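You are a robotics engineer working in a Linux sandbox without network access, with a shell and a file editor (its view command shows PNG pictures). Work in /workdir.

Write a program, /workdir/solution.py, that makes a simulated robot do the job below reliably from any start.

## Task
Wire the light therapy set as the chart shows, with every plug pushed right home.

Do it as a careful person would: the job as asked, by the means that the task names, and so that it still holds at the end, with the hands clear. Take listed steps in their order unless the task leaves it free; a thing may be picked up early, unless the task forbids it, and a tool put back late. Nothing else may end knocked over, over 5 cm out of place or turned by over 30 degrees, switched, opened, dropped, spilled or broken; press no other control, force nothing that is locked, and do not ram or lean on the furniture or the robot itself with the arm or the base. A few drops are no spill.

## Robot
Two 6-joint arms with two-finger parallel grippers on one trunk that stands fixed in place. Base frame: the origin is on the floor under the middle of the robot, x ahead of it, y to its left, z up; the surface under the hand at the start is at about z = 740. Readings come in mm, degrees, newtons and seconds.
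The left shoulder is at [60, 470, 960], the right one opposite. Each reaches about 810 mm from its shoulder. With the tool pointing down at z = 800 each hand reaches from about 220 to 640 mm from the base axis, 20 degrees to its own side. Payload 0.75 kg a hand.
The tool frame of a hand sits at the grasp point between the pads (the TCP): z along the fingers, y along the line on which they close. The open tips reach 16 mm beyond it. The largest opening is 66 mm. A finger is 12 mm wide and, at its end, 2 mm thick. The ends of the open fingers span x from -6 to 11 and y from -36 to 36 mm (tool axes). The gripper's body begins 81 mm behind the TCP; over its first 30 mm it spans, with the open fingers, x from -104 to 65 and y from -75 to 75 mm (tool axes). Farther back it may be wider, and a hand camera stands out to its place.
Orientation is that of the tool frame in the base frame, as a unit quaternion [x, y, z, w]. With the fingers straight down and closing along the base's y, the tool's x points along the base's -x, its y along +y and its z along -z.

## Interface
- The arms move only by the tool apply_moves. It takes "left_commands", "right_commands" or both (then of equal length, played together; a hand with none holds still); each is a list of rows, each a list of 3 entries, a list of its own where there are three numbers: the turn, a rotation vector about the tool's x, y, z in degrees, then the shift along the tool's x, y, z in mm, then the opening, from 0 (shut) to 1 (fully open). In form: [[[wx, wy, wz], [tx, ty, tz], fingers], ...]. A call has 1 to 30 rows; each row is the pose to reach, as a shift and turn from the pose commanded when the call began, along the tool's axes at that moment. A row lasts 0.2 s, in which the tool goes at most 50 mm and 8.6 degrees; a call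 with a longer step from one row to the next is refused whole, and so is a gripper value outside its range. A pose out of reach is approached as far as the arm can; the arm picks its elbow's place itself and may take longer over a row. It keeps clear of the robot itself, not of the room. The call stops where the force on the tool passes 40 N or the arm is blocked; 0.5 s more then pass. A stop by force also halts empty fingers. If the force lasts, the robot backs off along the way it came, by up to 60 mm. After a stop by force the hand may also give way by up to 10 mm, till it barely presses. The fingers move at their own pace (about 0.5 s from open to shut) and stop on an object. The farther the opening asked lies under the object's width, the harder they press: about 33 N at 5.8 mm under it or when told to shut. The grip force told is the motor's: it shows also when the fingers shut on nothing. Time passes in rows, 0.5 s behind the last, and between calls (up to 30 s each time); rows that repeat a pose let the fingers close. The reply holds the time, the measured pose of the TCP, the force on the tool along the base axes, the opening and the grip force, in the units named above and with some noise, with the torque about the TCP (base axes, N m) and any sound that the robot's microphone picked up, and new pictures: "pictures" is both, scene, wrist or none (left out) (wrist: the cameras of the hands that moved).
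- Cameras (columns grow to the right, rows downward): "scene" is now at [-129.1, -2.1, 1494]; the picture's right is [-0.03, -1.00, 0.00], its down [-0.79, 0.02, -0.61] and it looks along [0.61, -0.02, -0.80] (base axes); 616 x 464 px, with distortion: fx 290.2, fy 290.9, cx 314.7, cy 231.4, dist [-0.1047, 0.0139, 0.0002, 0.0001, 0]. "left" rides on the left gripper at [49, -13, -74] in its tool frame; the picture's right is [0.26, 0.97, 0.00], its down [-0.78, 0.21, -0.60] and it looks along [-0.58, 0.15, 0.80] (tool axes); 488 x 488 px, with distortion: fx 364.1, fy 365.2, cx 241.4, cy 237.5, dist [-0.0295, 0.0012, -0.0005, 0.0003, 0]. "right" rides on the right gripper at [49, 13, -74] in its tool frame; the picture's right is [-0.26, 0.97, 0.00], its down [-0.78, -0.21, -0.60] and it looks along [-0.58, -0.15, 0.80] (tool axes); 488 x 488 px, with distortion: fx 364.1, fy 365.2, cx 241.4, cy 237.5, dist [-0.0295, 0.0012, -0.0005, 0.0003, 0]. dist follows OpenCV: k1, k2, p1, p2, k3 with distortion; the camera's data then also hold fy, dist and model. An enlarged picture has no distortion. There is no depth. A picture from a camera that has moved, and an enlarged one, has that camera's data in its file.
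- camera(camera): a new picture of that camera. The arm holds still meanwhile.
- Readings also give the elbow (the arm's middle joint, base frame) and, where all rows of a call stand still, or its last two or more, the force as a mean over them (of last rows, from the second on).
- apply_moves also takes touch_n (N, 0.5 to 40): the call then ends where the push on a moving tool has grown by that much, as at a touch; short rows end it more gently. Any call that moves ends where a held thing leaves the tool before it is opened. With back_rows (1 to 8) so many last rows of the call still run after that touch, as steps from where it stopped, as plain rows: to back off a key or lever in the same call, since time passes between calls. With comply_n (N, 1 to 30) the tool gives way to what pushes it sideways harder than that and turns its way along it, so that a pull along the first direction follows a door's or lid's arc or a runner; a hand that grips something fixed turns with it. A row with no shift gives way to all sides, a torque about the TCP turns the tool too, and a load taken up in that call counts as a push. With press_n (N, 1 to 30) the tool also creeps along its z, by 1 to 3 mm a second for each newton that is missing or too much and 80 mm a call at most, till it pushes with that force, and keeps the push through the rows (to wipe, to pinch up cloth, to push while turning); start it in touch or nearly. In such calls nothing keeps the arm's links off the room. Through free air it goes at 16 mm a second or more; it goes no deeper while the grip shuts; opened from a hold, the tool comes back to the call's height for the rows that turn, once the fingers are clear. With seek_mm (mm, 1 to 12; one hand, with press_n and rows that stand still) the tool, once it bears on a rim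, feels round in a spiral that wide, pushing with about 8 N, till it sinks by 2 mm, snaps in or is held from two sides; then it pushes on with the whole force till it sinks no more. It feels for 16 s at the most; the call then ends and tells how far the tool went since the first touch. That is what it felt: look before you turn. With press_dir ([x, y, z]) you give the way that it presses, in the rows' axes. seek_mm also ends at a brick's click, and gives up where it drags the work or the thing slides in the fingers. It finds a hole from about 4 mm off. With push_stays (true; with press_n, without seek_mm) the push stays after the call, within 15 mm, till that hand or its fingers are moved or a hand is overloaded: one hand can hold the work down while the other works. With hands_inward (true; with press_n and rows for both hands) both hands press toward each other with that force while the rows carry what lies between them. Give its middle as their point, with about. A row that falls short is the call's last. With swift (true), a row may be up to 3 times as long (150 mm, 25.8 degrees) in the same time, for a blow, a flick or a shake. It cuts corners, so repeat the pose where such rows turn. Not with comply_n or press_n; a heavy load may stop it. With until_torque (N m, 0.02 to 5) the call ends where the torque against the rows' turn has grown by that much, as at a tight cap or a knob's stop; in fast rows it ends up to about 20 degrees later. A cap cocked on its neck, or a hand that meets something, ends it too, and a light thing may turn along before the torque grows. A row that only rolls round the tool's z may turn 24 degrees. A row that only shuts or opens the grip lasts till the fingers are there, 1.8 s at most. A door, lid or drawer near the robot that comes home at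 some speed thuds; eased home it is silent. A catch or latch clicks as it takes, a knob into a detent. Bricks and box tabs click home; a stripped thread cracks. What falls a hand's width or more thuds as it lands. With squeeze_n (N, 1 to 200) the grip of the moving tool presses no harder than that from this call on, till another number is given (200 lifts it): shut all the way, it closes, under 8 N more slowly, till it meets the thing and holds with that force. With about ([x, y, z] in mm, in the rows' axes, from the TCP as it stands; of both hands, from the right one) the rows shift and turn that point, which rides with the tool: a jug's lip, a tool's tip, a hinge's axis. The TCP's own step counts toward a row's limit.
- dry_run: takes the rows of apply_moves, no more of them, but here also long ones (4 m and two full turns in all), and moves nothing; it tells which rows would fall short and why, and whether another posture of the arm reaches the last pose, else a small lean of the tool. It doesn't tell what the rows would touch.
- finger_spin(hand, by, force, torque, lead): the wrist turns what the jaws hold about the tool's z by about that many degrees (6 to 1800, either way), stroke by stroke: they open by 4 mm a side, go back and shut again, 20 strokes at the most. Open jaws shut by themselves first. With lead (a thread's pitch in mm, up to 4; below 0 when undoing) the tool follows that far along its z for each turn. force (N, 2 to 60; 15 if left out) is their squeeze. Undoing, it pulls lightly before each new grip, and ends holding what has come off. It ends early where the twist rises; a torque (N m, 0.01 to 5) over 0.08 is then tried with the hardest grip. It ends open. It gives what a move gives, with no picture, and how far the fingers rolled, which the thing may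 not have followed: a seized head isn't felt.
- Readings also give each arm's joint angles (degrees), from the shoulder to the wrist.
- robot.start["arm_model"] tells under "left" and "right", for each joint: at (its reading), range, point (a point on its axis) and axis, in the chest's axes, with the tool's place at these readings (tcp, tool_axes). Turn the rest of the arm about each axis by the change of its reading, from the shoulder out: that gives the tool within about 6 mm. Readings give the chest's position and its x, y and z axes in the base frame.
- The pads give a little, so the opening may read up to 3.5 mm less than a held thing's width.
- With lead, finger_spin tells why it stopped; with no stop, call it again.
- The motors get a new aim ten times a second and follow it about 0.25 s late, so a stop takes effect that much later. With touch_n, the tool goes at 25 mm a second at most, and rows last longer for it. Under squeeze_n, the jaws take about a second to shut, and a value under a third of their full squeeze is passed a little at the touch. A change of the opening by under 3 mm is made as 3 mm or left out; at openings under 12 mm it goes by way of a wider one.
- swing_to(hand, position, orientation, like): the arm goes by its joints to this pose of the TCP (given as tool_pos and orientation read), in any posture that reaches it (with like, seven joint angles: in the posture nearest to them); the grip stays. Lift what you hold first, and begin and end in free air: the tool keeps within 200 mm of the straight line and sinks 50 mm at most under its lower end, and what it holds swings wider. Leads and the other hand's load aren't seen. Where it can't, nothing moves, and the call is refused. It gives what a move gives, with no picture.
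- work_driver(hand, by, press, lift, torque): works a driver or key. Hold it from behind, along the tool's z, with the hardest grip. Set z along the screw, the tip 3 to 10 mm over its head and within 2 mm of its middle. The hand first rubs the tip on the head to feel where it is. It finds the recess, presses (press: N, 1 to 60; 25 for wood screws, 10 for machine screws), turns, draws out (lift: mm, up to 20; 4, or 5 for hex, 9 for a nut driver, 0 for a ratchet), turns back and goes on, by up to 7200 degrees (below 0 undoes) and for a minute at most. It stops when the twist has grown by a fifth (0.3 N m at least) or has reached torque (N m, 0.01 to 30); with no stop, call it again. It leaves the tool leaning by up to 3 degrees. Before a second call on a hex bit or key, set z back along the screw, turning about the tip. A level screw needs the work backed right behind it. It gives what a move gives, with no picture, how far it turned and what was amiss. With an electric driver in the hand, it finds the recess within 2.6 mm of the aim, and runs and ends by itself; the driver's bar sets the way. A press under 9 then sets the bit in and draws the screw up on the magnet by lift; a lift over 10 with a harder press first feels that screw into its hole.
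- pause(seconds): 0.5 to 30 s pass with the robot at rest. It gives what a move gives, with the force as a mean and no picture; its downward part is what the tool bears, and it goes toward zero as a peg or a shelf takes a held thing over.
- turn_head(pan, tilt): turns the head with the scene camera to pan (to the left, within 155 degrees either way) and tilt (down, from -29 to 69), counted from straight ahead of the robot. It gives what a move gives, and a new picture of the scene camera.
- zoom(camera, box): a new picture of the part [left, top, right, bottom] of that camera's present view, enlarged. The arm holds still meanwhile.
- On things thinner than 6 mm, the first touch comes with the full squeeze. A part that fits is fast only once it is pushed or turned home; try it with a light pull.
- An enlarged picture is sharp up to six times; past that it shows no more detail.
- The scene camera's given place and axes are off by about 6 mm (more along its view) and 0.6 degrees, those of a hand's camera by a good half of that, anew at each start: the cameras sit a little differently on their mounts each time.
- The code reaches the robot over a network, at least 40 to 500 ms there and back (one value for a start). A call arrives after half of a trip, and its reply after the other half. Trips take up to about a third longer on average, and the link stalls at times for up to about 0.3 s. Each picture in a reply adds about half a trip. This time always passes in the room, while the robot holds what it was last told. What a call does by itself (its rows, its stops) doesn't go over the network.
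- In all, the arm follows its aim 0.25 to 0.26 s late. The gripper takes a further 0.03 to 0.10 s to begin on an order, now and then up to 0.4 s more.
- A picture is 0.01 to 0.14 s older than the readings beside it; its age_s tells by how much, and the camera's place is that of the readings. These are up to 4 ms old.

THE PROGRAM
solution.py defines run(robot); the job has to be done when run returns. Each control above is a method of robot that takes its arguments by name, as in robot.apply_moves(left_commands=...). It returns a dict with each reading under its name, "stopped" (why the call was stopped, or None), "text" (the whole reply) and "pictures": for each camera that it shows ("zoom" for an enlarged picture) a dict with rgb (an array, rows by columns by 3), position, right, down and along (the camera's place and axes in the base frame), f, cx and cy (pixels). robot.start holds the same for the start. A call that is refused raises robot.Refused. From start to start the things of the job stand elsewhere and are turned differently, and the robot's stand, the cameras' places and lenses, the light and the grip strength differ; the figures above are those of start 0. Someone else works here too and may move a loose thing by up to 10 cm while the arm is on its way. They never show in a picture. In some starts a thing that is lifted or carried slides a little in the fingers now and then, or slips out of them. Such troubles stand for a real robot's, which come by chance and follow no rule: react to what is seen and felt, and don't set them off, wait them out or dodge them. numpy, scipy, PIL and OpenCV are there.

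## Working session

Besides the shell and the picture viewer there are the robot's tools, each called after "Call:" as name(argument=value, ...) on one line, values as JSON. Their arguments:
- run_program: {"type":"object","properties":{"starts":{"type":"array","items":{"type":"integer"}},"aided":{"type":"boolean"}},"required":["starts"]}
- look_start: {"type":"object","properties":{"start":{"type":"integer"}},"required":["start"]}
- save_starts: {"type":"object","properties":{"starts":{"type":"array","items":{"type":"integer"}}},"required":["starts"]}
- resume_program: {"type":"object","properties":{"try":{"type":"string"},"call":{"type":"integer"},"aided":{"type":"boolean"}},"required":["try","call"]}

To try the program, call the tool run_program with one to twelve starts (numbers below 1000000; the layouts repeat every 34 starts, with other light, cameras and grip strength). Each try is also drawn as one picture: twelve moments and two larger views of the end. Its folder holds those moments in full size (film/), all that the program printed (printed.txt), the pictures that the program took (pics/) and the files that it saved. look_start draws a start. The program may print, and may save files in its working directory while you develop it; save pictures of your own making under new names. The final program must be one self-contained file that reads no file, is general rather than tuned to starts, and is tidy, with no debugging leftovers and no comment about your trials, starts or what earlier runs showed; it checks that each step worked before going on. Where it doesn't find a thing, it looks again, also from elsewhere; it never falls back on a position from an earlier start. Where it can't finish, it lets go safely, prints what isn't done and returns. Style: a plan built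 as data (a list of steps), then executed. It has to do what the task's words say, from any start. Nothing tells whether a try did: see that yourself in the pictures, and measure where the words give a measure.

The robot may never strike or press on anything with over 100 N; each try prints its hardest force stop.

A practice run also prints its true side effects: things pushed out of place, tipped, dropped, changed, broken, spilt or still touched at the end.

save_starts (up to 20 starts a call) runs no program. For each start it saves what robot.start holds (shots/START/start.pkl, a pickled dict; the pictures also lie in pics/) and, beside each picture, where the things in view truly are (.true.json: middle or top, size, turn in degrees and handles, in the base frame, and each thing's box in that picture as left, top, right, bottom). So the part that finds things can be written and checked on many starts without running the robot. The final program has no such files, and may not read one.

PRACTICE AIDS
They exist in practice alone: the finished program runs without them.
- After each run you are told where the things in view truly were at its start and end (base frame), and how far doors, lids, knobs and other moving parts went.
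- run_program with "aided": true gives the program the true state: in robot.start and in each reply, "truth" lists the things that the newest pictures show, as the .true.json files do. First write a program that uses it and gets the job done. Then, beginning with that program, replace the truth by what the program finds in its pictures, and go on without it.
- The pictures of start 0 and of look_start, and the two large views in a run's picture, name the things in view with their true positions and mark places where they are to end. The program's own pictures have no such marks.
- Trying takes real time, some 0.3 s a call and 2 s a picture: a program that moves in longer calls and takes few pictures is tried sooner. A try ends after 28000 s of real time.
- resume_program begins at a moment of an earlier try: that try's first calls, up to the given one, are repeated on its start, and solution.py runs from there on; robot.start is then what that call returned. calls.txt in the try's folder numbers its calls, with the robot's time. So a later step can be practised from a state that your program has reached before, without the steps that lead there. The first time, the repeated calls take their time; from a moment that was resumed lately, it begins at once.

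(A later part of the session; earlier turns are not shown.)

```bash
cd /workdir && ls && ls src dev && wc -l src/*.py
```

```text
dev
pics
runs
shots
solution.py
src
start0
dev:
_res225.py
_state.py
base.py
build.sh
cal
cal12.txt
cal12.txt.new
dv.py
exp1.py
exp2.py
exp3.py
exp5.py
exp6.py
exp7.py
final.py
final_033.py
fk.py
head.txt
hover.pkl
hovers.pkl
load.py
m.png
m1.png
m2.png
mont.py
moved.py
names.py
picks.pkl
pushes.sh
rebuild.py
rect.py
resume.py
run1.py
run2.py
run3.py
run4.py
run5.py
s2.py
sc.png
scenes0.png
scenes1.png
scenes2.png
scenes3.png
src_019
src_026
src_031
src_032
src_033
src_036
src_038
src_ctx2
src_ctx3
src_ctx4
steps.py
summ.py
survey.py
t1.py
t10.py
t11.py
t12.py
t13.py
t14.py
t15.py
t16.py
t17.py
t18.py
t19.py
t2.py
t20.py
t21.py
t22.py
t3.py
t30.py
t31.py
t32.py
t33.py
t34.py
t4.py
t40.py
t41.py
t42.py
t43.py
t44.py
t45.py
t46.py
t47.py
t48.py
t49.py
t5.py
t6.py
t60.py
t61.py
t62.py
t63.py
t64.py
t65.py
t66.py
t67.py
t68.py
t69.py
t7.py
t70.py
t71.py
t72.py
t73.py
t74.py
t75.py
t76.py
t77.py
t78.py
t79.py
t8.py
t80.py
t81.py
t82.py
t83.py
t84.py
t9.py
timing.py
tops.py
trace.py
truth.py
vis.py

src:
a_geom.py
b_arm.py
c_view.py
d_fit.py
e_things.py
f_bench.py
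g_plan.py
h_cal.py
i_job.py
j_run.py
  110 src/a_geom.py
  196 src/b_arm.py
   74 src/c_view.py
  114 src/d_fit.py
  237 src/e_things.py
   65 src/f_bench.py
  149 src/g_plan.py
   59 src/h_cal.py
  542 src/i_job.py
   51 src/j_run.py
 1597 total
```

```bash
cd /workdir && cat src/i_job.py
```

```text
# ---------------------------------------------------------------- plugging in

LIGHT_PUSH, FIRM_PUSH, CORD_SQUEEZE = 3.0, 12.0, 2.5
SEATING_PUSH = 5.0, 6.5  # the least and most that close the last of the gap once a plug has snapped in
MOST_SLIDE = 30.0  # how far pushes may slide a device in all


class Plugging:
    """A held plug at its socket. The devices are light and slide before a straight push gets a plug
    home; rolling the plug to and fro takes up the pin's friction, so that a light push will do."""

    def __init__(self, planner, way, device, colour, held):
        self.planner, self.arm, self.roll = planner, way.arm, way.roll
        self.device, self.colour, self.held = device, colour, held
        self.pin, self.snaps = PIN_LENGTH[colour], way.arm.link.snaps

    def socket(self):
        return self.device.socket(self.colour)

    def tool(self, depth, twist=0.0):
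        """The tool's pose with the pin's tip so deep in the socket."""
        return rolled(self.socket(), self.roll + twist).ahead(depth - self.pin) * self.held.inverse()

    def tip(self):
        return (self.socket().inverse() * self.arm.pose() * self.held)([self.pin, 0, 0])

    def snapped(self):
        return self.arm.link.snaps > self.snaps

    def show(self, tag):  # dev
        P = self.socket().inverse() * self.arm.pose() * self.held  # dev
        trace(f"#{_N[0]}", tag, "tip", self.tip(), "tilt", np.degrees(P.R[1:, 0]), "F", (self.device.pose.R.T @ self.arm.value("wrist_force")).round(0), tr(self.arm.link, self.device.name, self.socket().p, self.colour))  # dev

    def hide_hand(self, view):
        self.arm.hide_fingers(view)
        pin = lathe([(x, HOLE_RADIUS[self.colour] - 0.4) for x in (0, self.pin)], 12)
        for points in [pin] + [points for points, _ in plug_model(self.colour)]:
            view.hide((view.tool * self.held)(points))
        return view

    def sight(self, reach):
        """From one picture, measure how the plug sits in the fingers and where its socket is; gives the picture."""
        arm, colour, socket, (body, sleeve) = self.arm, self.colour, self.socket(), plug_model(self.colour)
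        if arm.value("width") < 9:
            raise Setback(f"the {colour} plug has slipped out of the fingers")
        view = arm.look(np.vstack([(arm.pose() * self.held)(sleeve[0]), socket(ring(0, DISC_RADIUS + reach / 5))]))
        arm.hide_fingers(view, both=False)
        sigma = (3, 1, 2, 8, 4, 0.5)
        starts = [match_plug(view, colour, view.tool * self.held.ahead(shift), sigma, 30).pose for shift in (0, -7, 7)]
        fit = max((Match(view, [(body[0], EITHER), sleeve], start, sigma, (4, 3, 2, 2), solid=True) for start in starts),
                  key=Match.support)
        held = upright(view.tool.inverse() * fit.pose, np.cross(view.tool.R.T @ fit.pose.R[:, 0], [0, 1, 0]))
        trace("sight plug", round(fit.share(0), 2), round(fit.share(1), 2), (self.held.inverse() * held).vector())
        if fit.share(0) + fit.share(1) / 4 < 0.45:
            save(view, [fit])  # dev
            raise Setback(f"the {colour} plug has shifted in the fingers")
        self.held, marks = held, socket_model(colour)
        start = slide(self.hide_hand(view), marks, socket, reach)
        match = Match(view, marks, start, (2, 3, 3, 0.01, 0.01, 0.01), (8, 5, 3, 2, 2), prior=socket)
        trace("sight socket", [round(float(match.share(k)), 2) for k in range(3)], (socket.inverse() * match.pose).p)
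        save(view, [fit, match])  # dev
        if match.share() < 0.3:
            raise Setback(f"the {self.device.name}'s socket is not where it was")
        self.device.pose = self.device.pose.moved(match.pose.p - socket.p)
        if self.planner.effort(arm, [self.tool(self.pin)], 15) == math.inf:
            raise Setback(f"the {colour} plug can't be pushed home as it is now held")
        return view

    def twist(self, push):
        """Roll the plug to one side, to the other and back under a steady push; gives how far it went."""
        depth, socket = self.tip()[0], self.socket()
        limits = [side * next((twist for twist in np.arange(TWIST, 6, -2) if self.planner.effort(
            self.arm, [self.tool(min(depth, self.pin), side * twist)], 15) < math.inf), 6) for side in (1, -1)]
        twists = np.interp(np.arange(1, 17), [0, 4, 12, 16], [0, *limits, 0])
        tools = [self.tool(depth + np.sign(push), twist) for twist in twists]
        self.arm.follow(tools, push=(socket.R[:, 0] * push, socket.p))
        self.show(f"F={push} {limits[0]:.0f} {limits[1]:.0f}")  # dev
        return self.tip()[0] - depth

    def shed(self):
        """Draw back and up with the pin pointing down, so that a cord that hangs on it slides off."""
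        start, socket = self.tool(-55).moved([0, 0, 25]), self.socket()
        place = socket([-self.pin - 110, 0, 65])
        tools = [Pose.level(place, socket.yaw + yaw) * Pose(turn([0, tilt, 0])) * self.held.inverse()
                 for tilt in (70, 55, 40, 25) for yaw in (-30 * self.arm.side, 0, 30 * self.arm.side)]
        easy = (tool for tool in tools if self.planner.effort(self.arm, [start.toward(tool, 0.5), tool], 15) < 6)
        tipped = next(easy, start)
        trace("shed", tipped.p, np.degrees(np.arcsin((tipped * self.held).R[2, 0])), (tipped * self.held).yaw)
        for tool in (start, tipped, start):
            self.arm.go(tool, 15, learn=False)
            self.arm.look()  # dev

    def approach(self):
        """Bring the pin close before its socket, with no other cord on it that would be caught in the gap."""
        for sheds in range(3):
            self.arm.go(self.tool(-42).moved([0, 0, 7]), 10)
            view = self.sight(45)
            if sheds == 2 or not cord_over_pin(view, self.colour, view.tool * self.held):
                break
            self.shed()
        self.arm.go(self.tool(-26), 8)
        self.arm.go(self.tool(-19))
        self.sight(20)

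    def start_pin(self):
        """From before the socket, line the pin up with it and get it started."""
        for aside in ((0, 0), (0, 0), (0, -1.3), (0, 1.3), (1.3, 0), (-1.3, 0)):
            self.approach()
            self.device.pose = self.device.pose.ahead(0, *aside)
            for depth in (-13, -8, -4):
                self.arm.go(self.tool(depth))
                self.show(f"at {depth}")  # dev
            self.arm.go(self.tool(2), learn=False)
            self.show("poke")  # dev
            for push in (LIGHT_PUSH - 1, LIGHT_PUSH, LIGHT_PUSH + 1):
                self.twist(push)
                if self.tip()[0] > 4:
                    self.device.entered.add(self.colour)
                    return
            self.twist(-LIGHT_PUSH - 1)
        raise Setback(f"the {self.colour} pin did not find the {self.device.name}'s socket")

    def start_afresh(self):
        """Twist out a plug that something keeps from going home, shed what is on its pin and start it anew."""
        for pull in np.linspace(LIGHT_PUSH + 1, LIGHT_PUSH + 3, 16):
            self.twist(-pull)
            if self.tip()[0] < -2:
                self.device.entered.discard(self.colour)
                self.arm.go(self.tool(-25), 10, learn=False)
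                self.shed()
                self.start_pin()
                return

    def watch(self):
        """How far behind its supposed place the device is seen to stand, past the fingers."""
        view = self.hide_hand(self.arm.look())
        match = Match(view, self.device.model, self.device.pose, (5, 1.5, 1, 0.2, 0.2, 1), (20, 14, 8, 4, 3, 2))
        trace("watch", round(match.share(), 2), (self.socket().inverse() * match.pose.ahead(*self.device.place(self.colour))).vector())
        save(view, [match])  # dev
        return self.socket().inverse()(match.pose(self.device.place(self.colour)))[0] if match.share() > 0.28 else 0.0

    def push_home(self):
        """Twist on, with no more push than keeps the plug going and the device still, till it is right home."""
        push, most, start, behind, depths = LIGHT_PUSH + 1, FIRM_PUSH, self.device.pose, self.watch(), []
        for count in range(60):
            if self.snapped():
                break
            if push > 5 and count % 2 == 0 and (slid := self.watch()) > 2.5:
                behind, most = behind + slid, max(push - 1, LIGHT_PUSH + 2)
            _, aside, above = start.inverse()(self.device.pose([0, *self.tip()[1:] / 2]))
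            self.device.pose = start.ahead(behind, aside, np.clip(above, -2, 2))
            depths.append(self.tip()[0])
            stalled = push >= most and len(depths) > 8 and depths[-1] < depths[-8] + 1
            if stalled or depths[-1] > self.pin + 10 or self.device.slid + behind > MOST_SLIDE:
                break
            went = self.twist(min(push, most))
            push = np.clip(push + (1.0 if went < 0.4 else 0.5 if went < 1.1 else 0 if went < 4 else -0.5), LIGHT_PUSH, most)
        if self.snapped():
            self.twist(np.clip(min(push + 0.5, most), *SEATING_PUSH))


# ---------------------------------------------------------------- the job

HOME_GAP = 3.0  # a plug that seems to stand out by more than this isn't home
IN_HAND_VIEW = (4, 4, 2, 0.5, 0.5, 1.5)  # how far a device may lie from where a hand's camera expects it
SIDE_VIEWS = (0, -20, 20)  # the directions from which a socket is looked at, one after another
MOST_LIFTS = 3  # how often a cord is lifted out of the way before a plug is tried all the same
HELD_BACK = 14.0  # a hand that ends so far beside its aim is being pulled by a cord


class Job:
    def __init__(self, robot):
        self.link, self.bench = Link(robot), Bench()
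        self.arms = [Arm(self.link, name) for name in SIDE]
        self.planner = Planner(self.arms, self.bench)
        self.scene, self.head_mount = None, Pose()  # the whole picture of the head's camera, and that camera's offset
        self.carried = None  # for a plug in a hand: how it is held, and where it can be put back
        self.handled, self.snags, self.setbacks = set(), [], 0
        self.tries = Counter()  # how often, in this step, the plug was ferried, uncovered, held back and pushed

    # -- getting about

    def route(self, arm, goal, step):
        """The poses along the lowest arch to a goal that clears the devices."""
        line = arm.line(goal, step)
        ends = min(self.planner.clearance(pose, arm.opening) for pose in (arm.pose(), goal))
        for height in (0, 30, 60, 100, 150):
            rises = np.minimum(2.5 * np.sin(np.linspace(0, np.pi, len(line) + 1)[1:]), 1) * height
            poses = [pose.moved(UP * rise) for pose, rise in zip(line, rises)]
            if min(self.planner.clearance(pose, arm.opening) for pose in poses) >= min(20, ends - 1):
                break
        return poses

    def travel(self, arm, goal, step=35.0):
        arm.follow(self.route(arm, goal, step))

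    def carry(self, arm, colour, goal):
        """Travel with a plug, feeling after each step whether a cord holds the hand back.
        If one does, go back a little and choose a spot there at which to lay the plug down."""
        held, place = self.carried
        poses = [arm.pose()] + self.route(arm, goal, 20)
        for count, pose in enumerate(poses[1:], 1):
            arm.follow([pose], learn=False)
            trace("carry", count, pose.p, pose.p - arm.pose().p)
            if norm((pose.p - arm.pose().p)[:2]) > HELD_BACK + 2 * self.tries["held back"]:
                arm.follow(poses[:count][:-4:-1], learn=False)
                self.tries["held back"] += 1
                self.carried = held, self.planner.spot_under(arm, colour, held) or place
                raise Setback(f"a cord holds the {colour} plug back")

    def park(self, arm):
        rest = Pose(p=[250, 380 * arm.side, 1050]) * hand_frame(0)
        if norm(arm.pose().p - rest.p) > 40:
            if arm.pose().p[2] < TABLE + 90:
                arm.go(arm.pose().moved([0, 0, 50]), learn=False)
            arm.opening = FULL_OPENING
            self.travel(arm, rest, 42)
        if not arm.aim_known:
            arm.swing(rest)

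    def withdraw(self):
        for arm in self.arms:
            self.park(arm)
        return True

    # -- looking

    def look_from(self, arm, tool, opening=FULL_OPENING):
        """A picture from one open hand, with the other out of its way."""
        self.park(next(other for other in self.arms if other is not arm))
        arm.opening = opening
        self.travel(arm, tool)
        return arm.hide_fingers(arm.look())

    def scan(self):
        """Pictures of the whole table from the hands, high above it."""
        views = [self.look_from(*self.planner.vantage([arm], [x, y * arm.side, TABLE], -20 * arm.side, (-15, -5, 5), 320))
                 for arm in self.arms for x, y in ((350, 300), (530, 470), (530, 280), (510, 70), (350, 70))]
        self.withdraw()
        return views

    def survey(self):
        """With both arms out of the way, look the table over and bring the devices' places up to date."""
        self.withdraw()
        self.scene = self.scene or View(self.link.call("turn_head", pan=0, tilt=50)["pictures"]["scene"])
        third = plate(170, (225, TABLE), (700, TABLE + 150))
        boxes = [self.scene.box_round(third + [0, y, 0], 220) for y in (370, 0, -370)]
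        views = [View(self.link.call("zoom", camera="scene", box=box)["pictures"]["zoom"]) for box in boxes]
        for view in views:
            view.camera = view.camera * self.head_mount
        missing = self.bench.locate(views) and self.bench.locate(views + self.scan())
        if missing:
            raise Setback(f"the {' and the '.join(missing)} can't be found")
        self.bench.views = [self.bench.masked(view) for view in views]
        return True

    def calibrate(self):
        """Calibrate each arm on the controller and on the device at its end of the table, and
        the head's camera on all three; gives whether they stood still meanwhile."""
        self.survey()
        devices = [self.bench.devices[name] for name in ("controller", "power pack", "timer")]
        calibration = Calibration(self.arms, self.scene.camera, devices)
        for arm, outer in zip(self.arms, (1, 2)):
            for index, stances in ((0, CONTROLLER_STANCES), (outer, OUTER_STANCES)):
                for yaw, pitch, roll, distance in stances:
                    place = calibration.places[index]
                    target = place([0, 0 if index else 30 * arm.side, 45])
                    tools = [facing(target, place.yaw + (yaw - more) * arm.side, pitch + more / 3, roll * arm.side, distance)
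                             for more in (0, 15, 30, -15)]
                    tools = [tool for tool in tools
                             if arm.strain(tool) < 4 and self.planner.clearance(tool, FULL_OPENING) > 25]
                    if tools:
                        self.travel(arm, tools[0])
                        calibration.add(arm, index)
            self.park(arm)
        self.survey()
        if min(map(len, calibration.sights.values())) < 4 or any(
                norm((place.inverse() * device.pose).vector()) > 4 for place, device in zip(calibration.rough, devices)):
            return False
        self.head_mount = calibration.head_mount
        for device in self.bench.devices.values():
            device.pose = calibration.corrected(device.pose)
        return True

    def inspect(self, arms, device, colour, attempt=0):
        """Look at a socket from close by with an empty hand and note just where its device stands; gives the picture."""
        socket, aside = device.socket(colour), SIDE_VIEWS[(self.setbacks + attempt) % len(SIDE_VIEWS)]
        pitches = (-15, -5, 5, 15, 25) if colour in device.entered else (15, 25, 5, 35)
        view = self.look_from(*self.planner.vantage(arms, socket.p, socket.yaw + aside, pitches, 190))
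        starts = device.pose, settle_on_table(view.camera, slide(view, device.model, device.pose, 25))
        match = max((Match(view, device.model, start, IN_HAND_VIEW, (12, 8, 5, 3, 2, 2), prior=device.pose)
                     for start in starts), key=Match.support)
        trace("inspect", device.name, round(match.share(), 2), (device.pose.inverse() * match.pose).vector(), match.pose.p)
        if match.share() < 0.38:
            save(view, [match])  # dev
            raise Setback(f"the {device.name} is not where it was")
        device.pose = match.pose
        return view

    def stand_out(self, arms, device, colour):
        """How far the plug in a socket stands out; infinite if none is seen in it. A plug
        that doesn't seem to be home is looked at from other sides too."""
        gaps = [math.inf]
        for attempt in range(len(SIDE_VIEWS)):
            view, socket = self.inspect(arms, device, colour, attempt), device.socket(colour)
            fit = max((Match(view, plug_model(colour), socket.ahead(-gap), (3, 1, 1, 0.1, 3, 2), (6, 4, 3, 2, 2), solid=True)
                       for gap in np.arange(0, PIN_LENGTH[colour], 3.0)), key=lambda match: match.agree.sum())
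            filled = share_of(colour, view, fit.pose([(x, y, 0) for x in range(-34, -10, 2) for y in (-2, 0, 2)]))
            trace("  gap", round(fit.share(), 2), round(filled, 2), (socket.inverse() * fit.pose).vector())
            save(view, [fit])  # dev
            if fit.share() > 0.25 and fit.share() + filled > 0.8:
                gaps.append(-socket.inverse()(fit.pose.p)[0])
            if gaps[-1] < HOME_GAP:
                break
        return min(gaps)

    def find_plugs(self, colour):
        """The loose plugs of a lead. Where the head's camera leaves a doubt, the hands look too."""
        plugs = self.bench.loose_plugs(colour)
        if not plugs or plugs[0][0] < 1.0 or len(self.snags) > 1:
            self.bench.views += [self.bench.masked(view) for view in self.scan()]
            plugs = self.bench.loose_plugs(colour)
        return [pose for _, pose in plugs]

    # -- handling plugs and cords

    def hover(self, arm, tool):
        """A picture from above a grip."""
        return self.bench.masked(self.look_from(arm, tool.ahead(0, 0, -HOVER), 50))

    def pick(self, arm, colour, plug, pitch):
        """Take up a lying plug; gives its pose in the tool's frame. Till it is held, its place counts as a snag."""
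        self.snags.append(plug.p)
        view = self.hover(arm, plug * plug_grip(pitch))
        guesses = [pose for _, pose in spot_plugs(view, colour, plug.p, (55, 55), 1.0)[:3]] + [plug]
        matches = [match_plug(view, colour, pose, (8, 8, 6, 8, 3, 12), 15) for pose in guesses]
        match = max(matches, key=lambda m: m.support() + m.share(0) - norm(m.pose.p - plug.p) / 100)
        trace("hover", [round(float(m.share(0)), 2) for m in matches], [round(m.support(), 2) for m in matches], match.pose.p, (plug.inverse() * upright(match.pose)).vector())
        if match.share(0) < 0.45:
            save(view, [match])  # dev
            raise Setback(f"no {colour} plug is made out where one seemed to lie")
        plug = upright(match.pose)
        other = cord_in_way(view, colour, plug, wary=self.tries["held back"] > 0)
        hold = other and self.planner.best_hold(self.planner.holds_to_uncover(other, plug, view))
        if hold and self.tries["uncovered"] < MOST_LIFTS * (1 + self.tries["held back"]):
            self.tries["uncovered"] += 1
            self.snags.pop()
            self.haul(other, *hold)
            raise Setback(f"the {other} cord had to be lifted off the {colour} plug first")
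        if self.planner.pick_effort(arm, plug * plug_grip(pitch)) == math.inf or self.bench.room([plug([-14, 0, 0])]) < 0:
            raise Setback(f"the {colour} plug lies out of this grip's reach")
        over_pin = plug([(x, 0, z) for x in range(0, int(PIN_LENGTH[colour]) + 1, 5) for z in (15, 25)])
        roofed = self.bench.room(over_pin) < 8 or cord_over_pin(view, colour, plug, (0, 10, 20))
        arm.opening = PICK_OPENING + 5
        arm.go((plug * plug_grip(pitch)).ahead(0, 0, -22), 15)
        view = arm.hide_fingers(arm.look(plug([[8, 0, 0], [-44, 0, 0]]), 170))
        match = match_plug(view, colour, plug, (4, 4, 3, 8, 2, 5), 40)
        trace("close", round(match.share(0), 2), match.pose.p, (plug.inverse() * upright(match.pose)).vector())
        save(view, [match])  # dev
        if match.share(0) < 0.4:
            raise Setback(f"the {colour} plug has moved")
        held = self.grasp(arm, colour, upright(match.pose), pitch)
        self.carried = held, arm.pose() * held
        self.handled.add(colour)
        self.snags.clear()
        self.lift(arm, -plug.R[:, 0] * (PIN_LENGTH[colour] + 15) * roofed)
        return held

    def lift(self, arm, back):
        """Raise a plug. One whose pin lies under something is first drawn back, as far as the hand can go."""
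        start = arm.pose()
        back = next((part * back for part in (1, 0.7, 0.4)
                     if self.planner.effort(arm, [start.moved(part * back + 11 * UP)], 15) < math.inf), 0 * back)
        trace("lift", back)
        for shift in (11 * UP, back + 11 * UP) * int(back.any()) + (back + 40 * UP,):
            arm.go(start.moved(shift), 10, learn=False)

    def grasp(self, arm, colour, plug, pitch):
        """From just above a plug, come down round it and shut the fingers; gives its pose in the tool's frame."""
        grip = plug_grip(pitch)
        self.descend(arm, plug * grip)
        arm.grip(0)
        held = Pose(grip.inverse().R, arm.pose().inverse()(plug.p) * [1, 0, 1])
        trace("shut", arm.value("width"), held.p - grip.inverse().p)
        if not 11 < arm.value("width") < 14.6:
            raise Setback(f"the fingers did not shut on the {colour} plug alone")
        return held

    @staticmethod
    def descend(arm, tool):
        """Come down the last way to a grip, without pressing on anything that lies under the fingers."""
        arm.opening = PICK_OPENING
        for back in (14, 9):
            arm.go(tool.ahead(0, 0, -back), 8)
        for _ in range(3):
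            short = tool.inverse()(arm.pose().p)[2]
            if short < -12.5:
                raise Setback("something lies under the fingers")
            arm.go(tool, 4, learn=False)
            trace("down", short, arm.pose().p - tool.p, arm.value("wrist_force"))
            if abs(arm.pose().p[2] - tool.p[2]) < 1.2:
                break

    @staticmethod
    def release(arm):
        arm.follow([arm.pose()], learn=False)
        arm.grip(PICK_OPENING + 5)
        arm.go(arm.pose().ahead(0, 0, -45), 12, learn=False)

    def lay_down(self, arm, held, place, above=0.5):
        tool, self.carried = place * held.inverse(), None
        self.travel(arm, tool.moved([0, 0, 40]), 20)
        arm.go(tool.moved([0, 0, above + 5.5]), 10)
        arm.go(tool.moved([0, 0, above]), learn=False)
        self.release(arm)

    def let_go(self):
        """Open the hands after a setback; a plug that is being carried is first put back."""
        self.setbacks += 1
        for arm in self.arms:
            if arm.opening == 0 and self.carried and arm.value("width") > 9:
                held, place = self.carried
                with contextlib.suppress(Setback):
                    arm.go((arm.pose() * held).ahead(-25) * held.inverse(), 10, learn=False)
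                    self.lay_down(arm, held, place, 4)
            if arm.opening == 0:
                with contextlib.suppress(Setback):
                    self.release(arm)
        self.carried = None

    def haul(self, colour, arm, cord, pitch, shift):
        """Shift a lead by a light hold on its cord."""
        trace("haul", arm.name, cord.p, cord.yaw, pitch, shift)
        view = self.hover(arm, cord * cord_grip(pitch))
        seen = [(norm(pose.p - cord.p) + 40 * doubt + abs(wrap(pose.yaw + yaw - cord.yaw)) / 2, pose.turned(yaw))
                for pose, doubt in spot_cords(view, colour, cord.p, (35, 35), 1.0) for yaw in (0, 180)]
        tools = [pose * cord_grip(pitch) for miss, pose in sorted(seen, key=lambda pair: pair[0]) if miss < 75]
        tool = next((tool for tool in tools if self.planner.pick_effort(arm, tool) < math.inf), None)
        trace("cord", sorted(round(miss) for miss, _ in seen)[:4], tool and tool.p)
        if not tool:
            raise Setback(f"the {colour} cord can't be taken where it seemed to lie")
        self.descend(arm, tool)
        arm.grip(0, CORD_SQUEEZE)
        trace("cord width", arm.value("width"))
        for part, height in ((0.2, 18), (0.9, 30), (1, 18)):
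            arm.go(tool.moved(part * shift + height * UP), 8, learn=False)
        trace("cord width", arm.value("width"))
        self.release(arm)

    def fetch(self, colour, socket, ways, first):
        """A loose plug and the way to take it to a socket. Where there is none, a plug is
        brought to a better place instead, and None is given."""
        plugs = self.find_plugs(colour)
        if colour not in self.handled and not self.snags:
            plugs = sorted(plugs, key=lambda plug: plug.p[0], reverse=first == "far")[:1]
        if any(colour in device.entered for device in self.bench.devices.values()):
            plugs = plugs[:1]
        free = [plug for plug in plugs if sum(norm(plug.p - snag) < 20 for snag in self.snags) < 2]
        if free:
            way, plug = min(((self.planner.best_way(plug, ways), plug) for plug in free), key=lambda pair: pair[0].effort)
            trace("way", way.effort, way.arm.name, way.pitch, way.roll, plug.p, plug.yaw, "least", ways[0].effort)
            if way.effort < ways[0].effort + 6 + 5 * self.tries["ferried"]:
                return plug, way
            ferry = self.planner.ferry(colour, free, ways)
            if ferry:
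                arm, plug, pitch, place = ferry
                trace("ferry", arm.name, plug.p, plug.yaw, pitch, place.p, place.yaw)
                held = self.pick(arm, colour, plug, pitch)
                self.carry(arm, colour, (place * held.inverse()).moved([0, 0, 40]))
                self.lay_down(arm, held, place)
                self.tries["ferried"] += 1
                return None
            if way.effort < math.inf:
                return plug, way
        self.snags.clear()
        if len(self.bench.views) <= 3:
            self.bench.views += [self.bench.masked(view) for view in self.scan()]
        hold = self.planner.best_hold(self.planner.holds_to_draw(colour, plugs[0] if plugs else None, socket))
        if not hold:
            raise Setback(f"the {colour} cord can't be got hold of")
        self.haul(colour, *hold)
        return None

    # -- the steps

    def connect(self, name, colour, first="near"):
        """One round of work on a socket; gives whether its plug is home."""
        device = self.bench.devices[name]
        self.survey()
        if colour in device.home and self.stand_out(self.arms, device, colour) < HOME_GAP:
            return True
        device.home.discard(colour)
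        ways = self.planner.ways_in(device.socket(colour), colour)
        if not ways:
            raise Setback(f"no hand reaches the {name}'s {colour} socket")
        if colour in device.entered:
            way = ways[0]
            gap = self.stand_out([way.arm], device, colour)
            if gap == math.inf:
                device.entered.discard(colour)
                raise Setback(f"the {colour} plug has come out of the {name}")
            plug = rolled(device.socket(colour), way.roll).ahead(-gap)
            way.arm.opening = PICK_OPENING + 5
            self.travel(way.arm, (plug * plug_grip(way.pitch)).ahead(0, 0, -45))
            work = Plugging(self.planner, way, device, colour, self.grasp(way.arm, colour, plug, way.pitch))
            if gap < 3 * CORD_RADIUS and self.tries["pushed"] >= 2:
                self.tries["pushed"] = 0
                work.start_afresh()
        else:
            found = self.fetch(colour, device.socket(colour), ways, first)
            if not found:
                return False
            plug, way = found
            self.inspect([way.arm], device, colour)
            work = Plugging(self.planner, way, device, colour, self.pick(way.arm, colour, plug, way.pitch))
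            self.carry(way.arm, colour, work.tool(-55).moved([0, 0, 35]))
            work.start_pin()
            self.carried = None
        before = device.pose
        self.tries["pushed"] += 1
        work.push_home()
        if work.snapped():
            device.home.add(colour)
        self.release(way.arm)
        gap = self.stand_out([way.arm], device, colour)
        device.slid += before.inverse()(device.pose.p)[0]
        trace("RESULT", name, colour, work.snapped(), gap, tr(self.link, name, device.socket(colour).p, colour))
        if gap < (HOME_GAP if work.snapped() else 0.5):
            device.home.add(colour)
        else:
            device.home.discard(colour)
        return colour in device.home

    def confirm(self, name, colour):
        """See that a plug is still home, and work on it if it isn't; gives whether it is."""
        device = self.bench.devices[name]
        with contextlib.suppress(Setback):
            if colour in device.home and self.stand_out(self.arms, device, colour) < HOME_GAP:
                return True
        return self.connect(name, colour)
```

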